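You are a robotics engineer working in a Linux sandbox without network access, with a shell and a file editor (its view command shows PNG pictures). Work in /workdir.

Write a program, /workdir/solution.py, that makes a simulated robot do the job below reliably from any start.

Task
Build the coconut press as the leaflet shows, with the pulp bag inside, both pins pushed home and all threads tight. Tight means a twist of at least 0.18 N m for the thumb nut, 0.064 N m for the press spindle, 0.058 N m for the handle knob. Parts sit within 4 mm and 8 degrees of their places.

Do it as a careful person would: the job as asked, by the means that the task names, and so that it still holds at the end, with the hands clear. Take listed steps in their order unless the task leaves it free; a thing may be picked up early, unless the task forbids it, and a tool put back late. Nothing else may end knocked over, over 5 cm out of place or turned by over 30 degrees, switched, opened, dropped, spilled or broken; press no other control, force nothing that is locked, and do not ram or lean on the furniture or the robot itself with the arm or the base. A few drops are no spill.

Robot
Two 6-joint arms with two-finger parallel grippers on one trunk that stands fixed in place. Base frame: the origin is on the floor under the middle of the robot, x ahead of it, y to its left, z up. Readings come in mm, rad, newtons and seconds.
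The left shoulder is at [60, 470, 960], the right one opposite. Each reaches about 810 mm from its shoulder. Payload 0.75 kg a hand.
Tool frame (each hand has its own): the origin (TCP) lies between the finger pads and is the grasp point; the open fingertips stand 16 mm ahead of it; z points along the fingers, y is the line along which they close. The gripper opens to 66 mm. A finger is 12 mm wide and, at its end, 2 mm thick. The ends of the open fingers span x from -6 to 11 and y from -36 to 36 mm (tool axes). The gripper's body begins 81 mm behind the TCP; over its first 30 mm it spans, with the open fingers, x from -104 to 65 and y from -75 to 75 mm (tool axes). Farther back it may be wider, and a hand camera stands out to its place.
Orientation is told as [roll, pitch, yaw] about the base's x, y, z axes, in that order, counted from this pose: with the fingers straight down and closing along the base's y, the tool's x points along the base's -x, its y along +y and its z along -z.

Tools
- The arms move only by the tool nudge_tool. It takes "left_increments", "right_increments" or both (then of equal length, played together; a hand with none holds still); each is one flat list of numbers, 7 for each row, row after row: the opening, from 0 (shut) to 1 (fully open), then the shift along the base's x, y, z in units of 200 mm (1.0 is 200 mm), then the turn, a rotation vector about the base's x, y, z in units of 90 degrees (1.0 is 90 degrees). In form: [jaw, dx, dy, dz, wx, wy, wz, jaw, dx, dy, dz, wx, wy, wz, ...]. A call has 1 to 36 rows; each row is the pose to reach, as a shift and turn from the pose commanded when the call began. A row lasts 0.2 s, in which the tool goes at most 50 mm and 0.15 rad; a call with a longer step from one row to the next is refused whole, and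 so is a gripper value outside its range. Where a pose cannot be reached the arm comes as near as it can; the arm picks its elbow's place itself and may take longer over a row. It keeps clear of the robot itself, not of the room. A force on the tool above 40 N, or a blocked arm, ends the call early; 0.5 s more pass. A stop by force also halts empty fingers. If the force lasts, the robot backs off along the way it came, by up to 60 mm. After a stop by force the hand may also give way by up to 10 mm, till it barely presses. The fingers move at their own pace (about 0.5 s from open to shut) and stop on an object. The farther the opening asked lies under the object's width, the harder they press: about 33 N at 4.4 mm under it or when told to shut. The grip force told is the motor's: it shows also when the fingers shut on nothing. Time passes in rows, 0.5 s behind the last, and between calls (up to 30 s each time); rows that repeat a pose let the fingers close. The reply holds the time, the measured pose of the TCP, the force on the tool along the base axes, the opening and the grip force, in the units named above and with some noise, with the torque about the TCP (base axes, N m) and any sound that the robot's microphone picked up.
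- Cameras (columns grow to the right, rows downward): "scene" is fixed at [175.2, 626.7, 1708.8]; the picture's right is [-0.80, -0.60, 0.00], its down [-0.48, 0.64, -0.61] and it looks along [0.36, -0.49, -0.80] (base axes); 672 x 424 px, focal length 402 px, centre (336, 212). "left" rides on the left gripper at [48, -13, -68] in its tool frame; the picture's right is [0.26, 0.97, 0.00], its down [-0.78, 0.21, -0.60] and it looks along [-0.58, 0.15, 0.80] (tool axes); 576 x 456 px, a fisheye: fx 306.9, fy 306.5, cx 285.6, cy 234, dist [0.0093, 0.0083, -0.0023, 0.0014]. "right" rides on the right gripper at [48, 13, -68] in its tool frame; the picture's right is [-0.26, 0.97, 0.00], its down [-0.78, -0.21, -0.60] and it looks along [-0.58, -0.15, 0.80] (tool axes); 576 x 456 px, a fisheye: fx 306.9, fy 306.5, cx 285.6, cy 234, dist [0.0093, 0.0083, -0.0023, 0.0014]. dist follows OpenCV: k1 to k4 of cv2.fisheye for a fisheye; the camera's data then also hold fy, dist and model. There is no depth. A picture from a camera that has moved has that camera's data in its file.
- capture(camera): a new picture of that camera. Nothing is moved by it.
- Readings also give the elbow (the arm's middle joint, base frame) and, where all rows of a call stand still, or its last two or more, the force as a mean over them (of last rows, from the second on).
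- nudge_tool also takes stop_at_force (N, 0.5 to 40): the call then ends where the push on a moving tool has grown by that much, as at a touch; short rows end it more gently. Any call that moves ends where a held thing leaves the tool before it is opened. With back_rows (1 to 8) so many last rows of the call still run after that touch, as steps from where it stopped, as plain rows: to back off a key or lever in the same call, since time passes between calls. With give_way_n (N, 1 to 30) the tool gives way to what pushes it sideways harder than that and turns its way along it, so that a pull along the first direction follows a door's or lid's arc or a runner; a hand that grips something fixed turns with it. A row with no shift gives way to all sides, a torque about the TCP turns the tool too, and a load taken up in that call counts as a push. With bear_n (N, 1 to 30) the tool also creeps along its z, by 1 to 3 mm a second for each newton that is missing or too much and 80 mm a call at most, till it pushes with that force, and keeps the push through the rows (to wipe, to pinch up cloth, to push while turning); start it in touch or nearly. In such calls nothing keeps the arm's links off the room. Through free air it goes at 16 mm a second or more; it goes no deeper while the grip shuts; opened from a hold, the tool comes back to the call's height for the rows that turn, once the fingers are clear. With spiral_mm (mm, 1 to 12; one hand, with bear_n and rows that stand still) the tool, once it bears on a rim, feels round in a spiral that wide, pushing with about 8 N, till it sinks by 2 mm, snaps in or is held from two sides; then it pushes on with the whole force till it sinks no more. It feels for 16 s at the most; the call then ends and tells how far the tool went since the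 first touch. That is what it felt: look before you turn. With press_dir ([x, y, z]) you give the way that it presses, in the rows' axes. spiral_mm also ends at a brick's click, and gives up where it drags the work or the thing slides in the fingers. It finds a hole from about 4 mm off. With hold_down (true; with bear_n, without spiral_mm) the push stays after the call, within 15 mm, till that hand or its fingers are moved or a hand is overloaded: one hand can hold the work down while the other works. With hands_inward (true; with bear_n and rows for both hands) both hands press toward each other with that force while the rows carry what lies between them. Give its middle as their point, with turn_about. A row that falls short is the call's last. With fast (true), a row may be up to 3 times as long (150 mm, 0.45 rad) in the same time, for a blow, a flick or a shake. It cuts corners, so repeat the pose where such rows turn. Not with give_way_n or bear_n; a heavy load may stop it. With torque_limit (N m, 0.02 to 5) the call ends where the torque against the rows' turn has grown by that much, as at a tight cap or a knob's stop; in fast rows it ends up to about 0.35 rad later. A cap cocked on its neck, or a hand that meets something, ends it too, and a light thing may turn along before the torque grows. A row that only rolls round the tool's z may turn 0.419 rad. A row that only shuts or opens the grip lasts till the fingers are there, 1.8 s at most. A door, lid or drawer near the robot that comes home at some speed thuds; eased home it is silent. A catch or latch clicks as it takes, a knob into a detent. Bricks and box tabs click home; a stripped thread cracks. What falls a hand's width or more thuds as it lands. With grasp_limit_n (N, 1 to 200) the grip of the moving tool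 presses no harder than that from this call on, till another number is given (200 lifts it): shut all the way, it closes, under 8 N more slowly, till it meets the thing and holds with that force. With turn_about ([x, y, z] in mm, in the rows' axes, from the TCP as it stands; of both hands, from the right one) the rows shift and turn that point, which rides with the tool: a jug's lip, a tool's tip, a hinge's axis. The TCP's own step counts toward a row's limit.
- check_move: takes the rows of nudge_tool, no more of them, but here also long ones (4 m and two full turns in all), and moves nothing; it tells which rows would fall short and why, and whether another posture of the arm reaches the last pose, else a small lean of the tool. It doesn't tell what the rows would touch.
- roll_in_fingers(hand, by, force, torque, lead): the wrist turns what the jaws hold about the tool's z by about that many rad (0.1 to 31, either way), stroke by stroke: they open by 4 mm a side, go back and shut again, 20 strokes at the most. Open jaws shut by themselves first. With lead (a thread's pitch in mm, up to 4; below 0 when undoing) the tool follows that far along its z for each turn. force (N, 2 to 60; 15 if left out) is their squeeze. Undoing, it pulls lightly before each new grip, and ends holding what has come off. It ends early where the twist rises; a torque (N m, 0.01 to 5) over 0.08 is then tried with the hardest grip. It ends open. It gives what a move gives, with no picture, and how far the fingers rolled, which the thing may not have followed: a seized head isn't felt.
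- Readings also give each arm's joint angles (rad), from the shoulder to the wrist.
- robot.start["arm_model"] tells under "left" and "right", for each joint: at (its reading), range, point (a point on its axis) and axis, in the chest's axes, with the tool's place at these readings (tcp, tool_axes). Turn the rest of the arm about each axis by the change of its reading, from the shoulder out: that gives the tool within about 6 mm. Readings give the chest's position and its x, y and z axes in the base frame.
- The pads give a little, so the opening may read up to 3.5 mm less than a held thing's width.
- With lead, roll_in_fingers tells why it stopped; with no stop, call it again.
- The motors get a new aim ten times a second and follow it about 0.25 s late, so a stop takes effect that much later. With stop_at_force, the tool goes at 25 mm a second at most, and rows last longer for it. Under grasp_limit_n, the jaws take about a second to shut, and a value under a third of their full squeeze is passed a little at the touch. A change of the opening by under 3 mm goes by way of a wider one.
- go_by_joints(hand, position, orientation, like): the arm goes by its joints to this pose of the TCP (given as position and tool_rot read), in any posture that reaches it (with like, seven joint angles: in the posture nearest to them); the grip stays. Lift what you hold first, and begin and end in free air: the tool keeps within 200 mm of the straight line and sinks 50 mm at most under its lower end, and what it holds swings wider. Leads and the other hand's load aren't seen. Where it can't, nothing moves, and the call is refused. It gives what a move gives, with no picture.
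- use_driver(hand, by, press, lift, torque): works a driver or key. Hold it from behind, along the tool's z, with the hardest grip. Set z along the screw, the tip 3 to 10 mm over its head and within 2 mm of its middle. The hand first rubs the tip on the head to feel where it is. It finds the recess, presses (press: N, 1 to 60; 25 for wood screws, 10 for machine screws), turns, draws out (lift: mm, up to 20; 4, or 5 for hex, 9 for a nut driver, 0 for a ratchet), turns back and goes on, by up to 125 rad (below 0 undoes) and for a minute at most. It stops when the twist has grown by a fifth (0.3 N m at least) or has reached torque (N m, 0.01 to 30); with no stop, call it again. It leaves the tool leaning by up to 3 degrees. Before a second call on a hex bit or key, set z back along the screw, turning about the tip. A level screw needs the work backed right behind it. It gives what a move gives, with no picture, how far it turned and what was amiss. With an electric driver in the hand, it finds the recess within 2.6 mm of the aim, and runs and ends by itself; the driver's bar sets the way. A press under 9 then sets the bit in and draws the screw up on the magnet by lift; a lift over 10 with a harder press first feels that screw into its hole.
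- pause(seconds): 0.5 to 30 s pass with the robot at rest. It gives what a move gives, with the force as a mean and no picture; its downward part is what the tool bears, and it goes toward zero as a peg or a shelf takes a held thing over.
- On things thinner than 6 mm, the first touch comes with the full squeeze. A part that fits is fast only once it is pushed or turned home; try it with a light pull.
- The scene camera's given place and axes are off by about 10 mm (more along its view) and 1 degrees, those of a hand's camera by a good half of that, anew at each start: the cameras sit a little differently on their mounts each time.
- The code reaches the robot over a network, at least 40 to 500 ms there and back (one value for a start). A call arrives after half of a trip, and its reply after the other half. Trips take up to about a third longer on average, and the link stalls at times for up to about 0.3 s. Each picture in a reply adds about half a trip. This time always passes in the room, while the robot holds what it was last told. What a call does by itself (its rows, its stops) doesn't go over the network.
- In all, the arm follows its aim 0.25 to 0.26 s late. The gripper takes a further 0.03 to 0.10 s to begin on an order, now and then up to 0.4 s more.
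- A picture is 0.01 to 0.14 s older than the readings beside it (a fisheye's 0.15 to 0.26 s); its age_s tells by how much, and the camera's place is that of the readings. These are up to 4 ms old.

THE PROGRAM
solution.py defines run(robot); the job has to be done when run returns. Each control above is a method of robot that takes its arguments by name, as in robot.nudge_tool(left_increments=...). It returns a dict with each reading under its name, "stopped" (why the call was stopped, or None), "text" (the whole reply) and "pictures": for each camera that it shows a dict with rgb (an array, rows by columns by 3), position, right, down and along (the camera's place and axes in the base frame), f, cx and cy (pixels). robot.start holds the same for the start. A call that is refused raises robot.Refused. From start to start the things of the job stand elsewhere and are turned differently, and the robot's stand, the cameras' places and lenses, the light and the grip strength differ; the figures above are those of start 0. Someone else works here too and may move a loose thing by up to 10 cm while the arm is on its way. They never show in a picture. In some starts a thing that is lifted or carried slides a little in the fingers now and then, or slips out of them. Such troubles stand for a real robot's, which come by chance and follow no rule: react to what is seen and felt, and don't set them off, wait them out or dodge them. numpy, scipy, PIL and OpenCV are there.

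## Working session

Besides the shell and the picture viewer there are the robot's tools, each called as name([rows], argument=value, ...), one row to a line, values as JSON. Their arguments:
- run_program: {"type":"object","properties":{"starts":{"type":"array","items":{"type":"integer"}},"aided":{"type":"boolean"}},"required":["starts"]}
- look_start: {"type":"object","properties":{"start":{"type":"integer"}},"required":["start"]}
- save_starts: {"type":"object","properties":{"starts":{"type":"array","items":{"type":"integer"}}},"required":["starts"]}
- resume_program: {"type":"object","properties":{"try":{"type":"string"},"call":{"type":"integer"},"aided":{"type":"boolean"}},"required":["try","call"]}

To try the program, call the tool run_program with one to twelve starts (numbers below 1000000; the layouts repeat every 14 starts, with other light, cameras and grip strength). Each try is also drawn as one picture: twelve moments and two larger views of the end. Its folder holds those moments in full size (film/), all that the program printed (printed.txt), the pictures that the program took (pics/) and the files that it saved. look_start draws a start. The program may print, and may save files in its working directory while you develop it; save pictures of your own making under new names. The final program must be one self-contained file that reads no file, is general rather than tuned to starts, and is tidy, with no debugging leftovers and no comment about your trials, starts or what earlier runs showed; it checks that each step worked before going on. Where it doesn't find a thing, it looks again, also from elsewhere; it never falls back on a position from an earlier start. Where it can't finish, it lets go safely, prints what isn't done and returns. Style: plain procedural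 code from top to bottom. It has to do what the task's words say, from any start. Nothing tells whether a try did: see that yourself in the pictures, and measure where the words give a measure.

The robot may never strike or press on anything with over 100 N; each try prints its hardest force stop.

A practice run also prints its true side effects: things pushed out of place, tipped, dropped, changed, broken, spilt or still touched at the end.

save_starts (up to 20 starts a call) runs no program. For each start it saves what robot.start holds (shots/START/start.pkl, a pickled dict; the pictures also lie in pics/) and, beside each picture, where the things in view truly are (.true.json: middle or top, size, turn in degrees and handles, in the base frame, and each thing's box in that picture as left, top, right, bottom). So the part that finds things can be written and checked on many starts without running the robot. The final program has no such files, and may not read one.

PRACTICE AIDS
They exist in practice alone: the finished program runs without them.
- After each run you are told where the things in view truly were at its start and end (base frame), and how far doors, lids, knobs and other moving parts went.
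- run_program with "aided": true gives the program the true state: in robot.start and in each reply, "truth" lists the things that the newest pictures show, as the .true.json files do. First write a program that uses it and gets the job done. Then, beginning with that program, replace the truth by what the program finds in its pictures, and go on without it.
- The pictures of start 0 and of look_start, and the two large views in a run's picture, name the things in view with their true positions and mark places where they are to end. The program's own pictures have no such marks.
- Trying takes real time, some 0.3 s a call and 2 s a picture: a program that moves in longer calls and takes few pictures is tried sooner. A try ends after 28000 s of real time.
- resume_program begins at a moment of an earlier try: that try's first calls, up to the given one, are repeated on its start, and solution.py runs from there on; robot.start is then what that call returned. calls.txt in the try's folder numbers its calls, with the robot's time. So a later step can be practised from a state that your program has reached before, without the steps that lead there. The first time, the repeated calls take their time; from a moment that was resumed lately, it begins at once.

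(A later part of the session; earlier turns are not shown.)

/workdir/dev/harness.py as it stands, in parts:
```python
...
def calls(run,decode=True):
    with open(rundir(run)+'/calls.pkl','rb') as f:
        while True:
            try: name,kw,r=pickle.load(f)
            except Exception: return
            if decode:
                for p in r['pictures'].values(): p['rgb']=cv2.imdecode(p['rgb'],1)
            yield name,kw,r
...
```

run_program(starts=[26,27], aided=true)

```text
start 26: the program ran to its end; ended at 92 s after 61 calls; force stops 0; side effects: none; picture: runs/010_start26/film.png
truly, at the start (base frame, mm): press base middle [461.0, -22.0, 775.0], turned -90.0 degrees; square column middle [526.0, -342.0, 839.0], turned -90.0 degrees; locking pin middle [351.0, -312.0, 766.0], turned -90.0 degrees; thick washer middle [484.0, -521.0, 743.0], turned -70.0 degrees; square column middle [526.0, -412.0, 839.0], turned -90.0 degrees; locking pin middle [351.0, -368.0, 766.0], turned -90.0 degrees; thick washer middle [427.0, -513.0, 743.0], turned -23.0 degrees; milk cup middle [300.0, 245.0, 766.0], turned -178.0 degrees; little sieve middle [352.0, 447.0, 752.0], turned -10.0 degrees; spouted pan middle [522.0, 413.0, 758.0], turned -106.0 degrees; drain dish middle [566.0, 205.0, 763.0], turned -83.0 degrees; perforated barrel middle [428.0, 188.0, 785.0], turned -90.0 degrees; pulp bag middle [323.0, -481.0, 773.0], turned -51.0 degrees; pressure disc middle [294.0, 71.0, 760.0], turned -75.0 degrees; cross bar middle [591.0, -312.0, 767.0], turned -90.0 degrees; turning handle middle [685.0, -260.0, 746.0], turned 50.0 degrees
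truly, at the end (base frame, mm): press base middle [461.0, -22.0, 775.0], turned -90.0 degrees; square column middle [526.0, -342.0, 839.0], turned -90.0 degrees; locking pin middle [351.0, -312.0, 766.0], turned -90.0 degrees; thick washer middle [484.0, -521.0, 743.0], turned -70.0 degrees; square column middle [526.0, -412.0, 839.0], turned -90.0 degrees; locking pin middle [351.0, -368.0, 766.0], turned -90.0 degrees; thick washer middle [427.0, -513.0, 743.0], turned -23.0 degrees; milk cup middle [300.0, 245.0, 766.0], turned -178.0 degrees; little sieve middle [352.0, 447.0, 752.0], turned -10.0 degrees; spouted pan middle [522.0, 413.0, 758.0], turned -106.0 degrees; drain dish middle [566.0, 205.0, 763.0], turned -83.0 degrees; perforated barrel middle [428.0, 188.0, 785.0], turned -90.0 degrees; pulp bag middle [323.0, -481.0, 773.0], turned -51.0 degrees; pressure disc middle [294.0, 71.0, 760.0], turned -75.0 degrees; cross bar middle [591.0, -312.0, 767.0], turned -90.0 degrees; turning handle middle [685.0, -260.0, 746.0], turned 50.0 degrees

start 27: the program ran to its end; ended at 93 s after 61 calls; force stops 0; side effects: none; picture: runs/010_start27/film.png
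truly, at the start (base frame, mm): press base middle [519.0, -39.0, 775.0], turned 0.0 degrees; square column middle [526.0, -342.0, 839.0], turned -90.0 degrees; locking pin middle [351.0, -312.0, 766.0], turned -90.0 degrees; square column middle [526.0, -412.0, 839.0], turned -90.0 degrees; locking pin middle [351.0, -368.0, 766.0], turned -90.0 degrees; thick washer middle [450.0, -584.0, 743.0], turned 170.0 degrees; milk cup middle [306.0, 266.0, 766.0], turned -83.0 degrees; little sieve middle [310.0, 71.0, 752.0], turned 44.0 degrees; spouted pan middle [554.0, 371.0, 759.0], turned 103.0 degrees; drain dish middle [554.0, 194.0, 763.0], turned -90.0 degrees; perforated barrel middle [428.0, 188.0, 785.0], turned -90.0 degrees; pulp bag middle [348.0, -224.0, 777.0], turned -90.0 degrees; pressure disc middle [298.0, 368.0, 770.0], turned 150.0 degrees; cross bar middle [672.0, -274.0, 749.0], turned 104.0 degrees; turning handle middle [602.0, -459.0, 754.0], turned 7.0 degrees; thumb nut middle [305.0, -54.0, 747.0], turned -119.0 degrees
truly, at the end (base frame, mm): press base middle [519.0, -39.0, 775.0], turned 0.0 degrees; square column middle [526.0, -342.0, 839.0], turned -90.0 degrees; locking pin middle [351.0, -312.0, 766.0], turned -90.0 degrees; square column middle [526.0, -412.0, 839.0], turned -90.0 degrees; locking pin middle [351.0, -368.0, 766.0], turned -90.0 degrees; milk cup middle [306.0, 266.0, 766.0], turned -83.0 degrees; little sieve middle [310.0, 71.0, 752.0], turned 44.0 degrees; spouted pan middle [554.0, 371.0, 759.0], turned 103.0 degrees; drain dish middle [554.0, 194.0, 763.0], turned -90.0 degrees; perforated barrel middle [428.0, 188.0, 785.0], turned -90.0 degrees; pulp bag middle [348.0, -224.0, 777.0], turned -90.0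 degrees; pressure disc middle [298.0, 368.0, 770.0], turned 150.0 degrees; cross bar middle [672.0, -274.0, 749.0], turned 104.0 degrees; turning handle middle [602.0, -459.0, 754.0], turned 7.0 degrees; thumb nut middle [305.0, -54.0, 747.0], turned -119.0 degrees; thumb nut middle [489.0, -362.0, 757.0], turned 95.0 degrees
```

```bash
cd /workdir
cat runs/009_start14/log.txt | cut -c1-150; grep -l STOP runs/009*/log.txt
```

```text
3 5 left [-4.4  1.5 -0.5 -2.8 -5.5 -1. ] [ 0.8 -0.5  0.1  0.   1.   0.1 -0.4  0.3  0.1  0.  -0.6 -0.1]
4 8 right [  1.1   8.5 -14.5   2.3  12.    2.1] [-0.2 -3.   3.6  0.  -2.1 -0.2  0.1  1.7  2.   0.   1.2  0.1]
6 11 right [-2.1 -1.6  4.8  0.3  3.  -6. ] [ 0.2 -2.4  2.4 -0.  -2.6  0.4  0.3  2.   2.7 -0.   0.9  0.5]
8 14 right [-0.4  3.1 -5.  -2.9 -2.  -0.5] [ 0.3 -3.5  3.6  0.3 -2.3  0.5  0.3  1.4  2.  -0.2  0.7  0.5]
10 16 right [-3.  -1.8  8.   1.7 -9.8 -6.8] [ 0.8 -2.9  1.7  0.1 -0.6  1.2 -0.   1.7  3.1 -0.1 -0.3  0.9]
12 19 right [-0.2 -7.9 12.2  0.6 -4.5  1.7] [ 0.8 -0.1 -1.3  0.   0.2  1.  -0.   0.2  1.4 -0.1  0.2  0.8]
14 22 right [ 0.6  6.6 -1.7  1.4 -1.5 -6.3] [ 0.7 -2.4 -0.9 -0.1  0.2  1.7  0.   1.5  1.6 -0.1  0.2  0.4]
16 24 right [ 0.5 -2.4 -1.7  0.8 -1.6  2.3] [ 0.6 -1.6 -0.5 -0.2  0.5  1.4 -0.   1.   1.9 -0.1  0.   0.5]
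18 27 right [ 3.2 -9.2  6.   1.2  2.   3. ] [ 0.1  1.6 -1.9 -0.3  0.2  1.1  0.3 -0.8  1.1 -0.2 -0.2  0.7]
20 32 right [-0.9 -3.   4.8 -3.4 -3.6  0.5] [ 0.2  2.7 -3.1  0.   0.8  1.1  0.2 -0.2  1.7  0.  -0.6  0.7]
22 36 right [  1.5   8.7 -16.4   2.4   7.2  -2.1] [-0.  -0.4  0.9 -0.2 -0.4  1.3  0.  -2.  -0.6  0.2  0.2  0.6]
24 38 right [  1.9   8.8 -15.4   1.4   1.8  -1.9] [-0.4 -3.5  4.7 -0.4 -0.8  1.5 -0.1 -3.7 -2.7  0.1  0.3  0.5]
26 43 right [ 2.8  6.  -5.7 -4.   3.8  1. ] [-0.9 -5.6  6.1 -0.4 -1.4  1.4 -0.4 -2.5 -1.9  0.1 -0.   0.4]
28 48 right [ 1.5 -2.8  1.1 -3.5  2.9  6.7] [-1.1 -4.6  5.8 -0.4 -1.9  0.7 -0.3 -3.1 -2.1  0.1 -0.3  0. ]
33 53 left [ 2.2  4.9 -1.3 -3.5  0.1  4.4] [ 0.4 -2.2  0.4  0.   1.  -0.4 -0.7 -0.7 -0.1  0.  -0.6 -0.3]
35 56 left [ 0.4 -2.6 -0.4  2.   4.1  3.8] [ 0.3 -1.3  0.5 -0.2  0.2 -0.8 -0.7 -0.2 -0.2 -0.1 -1.  -0.6]
37 59 left [ 0.2  2.4 -2.9 -3.9  1.5  0.1] [ 0.3 -2.2  1.2  0.2 -0.  -0.8 -0.7 -0.7 -0.6 -0.4 -0.8 -0.5]
39 62 left [-3.1 -0.4 -1.5  0.9  4.2 -5.8] [ 0.8 -2.1  1.6  0.1 -0.7 -0.2 -1.  -0.6 -0.8 -0.3 -0.4 -0.2]
41 64 left [ 2.   0.9 -8.7 -2.1  3.9  1.6] [ 0.5 -2.4  3.8  0.3 -1.4 -0.3 -0.8 -0.4  0.4 -0.4 -0.8 -0.3]
43 67 left [ 3.9 -2.6 -0.7 -1.5  0.3 -1.7] [-0.2 -1.5  3.9  0.5 -1.4 -0.1 -0.4 -0.9  0.5 -0.3 -0.8 -0.4]
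45 70 left [-1.7  2.7 -2.7  2.2  1.4 -0.7] [ 0.1 -2.4  4.6  0.2 -1.7 -0.1 -0.2 -0.4  0.9 -0.2 -0.6 -0.4]
47 72 left [ 4.1 -4.7 10.3  2.4 -4.9  3.5] [-0.6 -0.8  2.1 -0.  -0.8 -0.4  0.2 -1.3 -0.5 -0.4 -0.1 -0.2]
49 77 left [ 1.2 -3.   4.6 -1.7 -2.1  9. ] [-0.8  0.3  0.9  0.2 -0.5 -1.4  0.3 -0.7  0.1 -0.2 -0.4  0.3]
51 81 left [-1.6 -2.1  8.8 -0.8 -9.4 -4.4] [-0.6  1.  -1.2  0.2  1.2 -0.9  0.5 -0.3  1.3 -0.3 -1.3  0. ]
53 84 left [  1.4  16.1 -23.    0.    7.6  -0.3] [-0.8 -4.6  3.7  0.2 -0.1 -0.9  0.3 -3.5 -1.5 -0.3 -0.5  0. ]
55 88 left [ 0.6 -5.6  2.8 -6.6 -0.8  2.1] [-0.9 -2.6  3.   0.2  0.  -1.1  0.3 -4.6 -1.9 -0.3 -0.5 -0.1]
57 93 left [-5.4  5.1 -5.  -2.6  2.6 -6.7] [ 0.  -4.4  4.2  0.2 -0.4 -0.4 -0.3 -3.6 -1.2 -0.3 -0.7  0.3]
```

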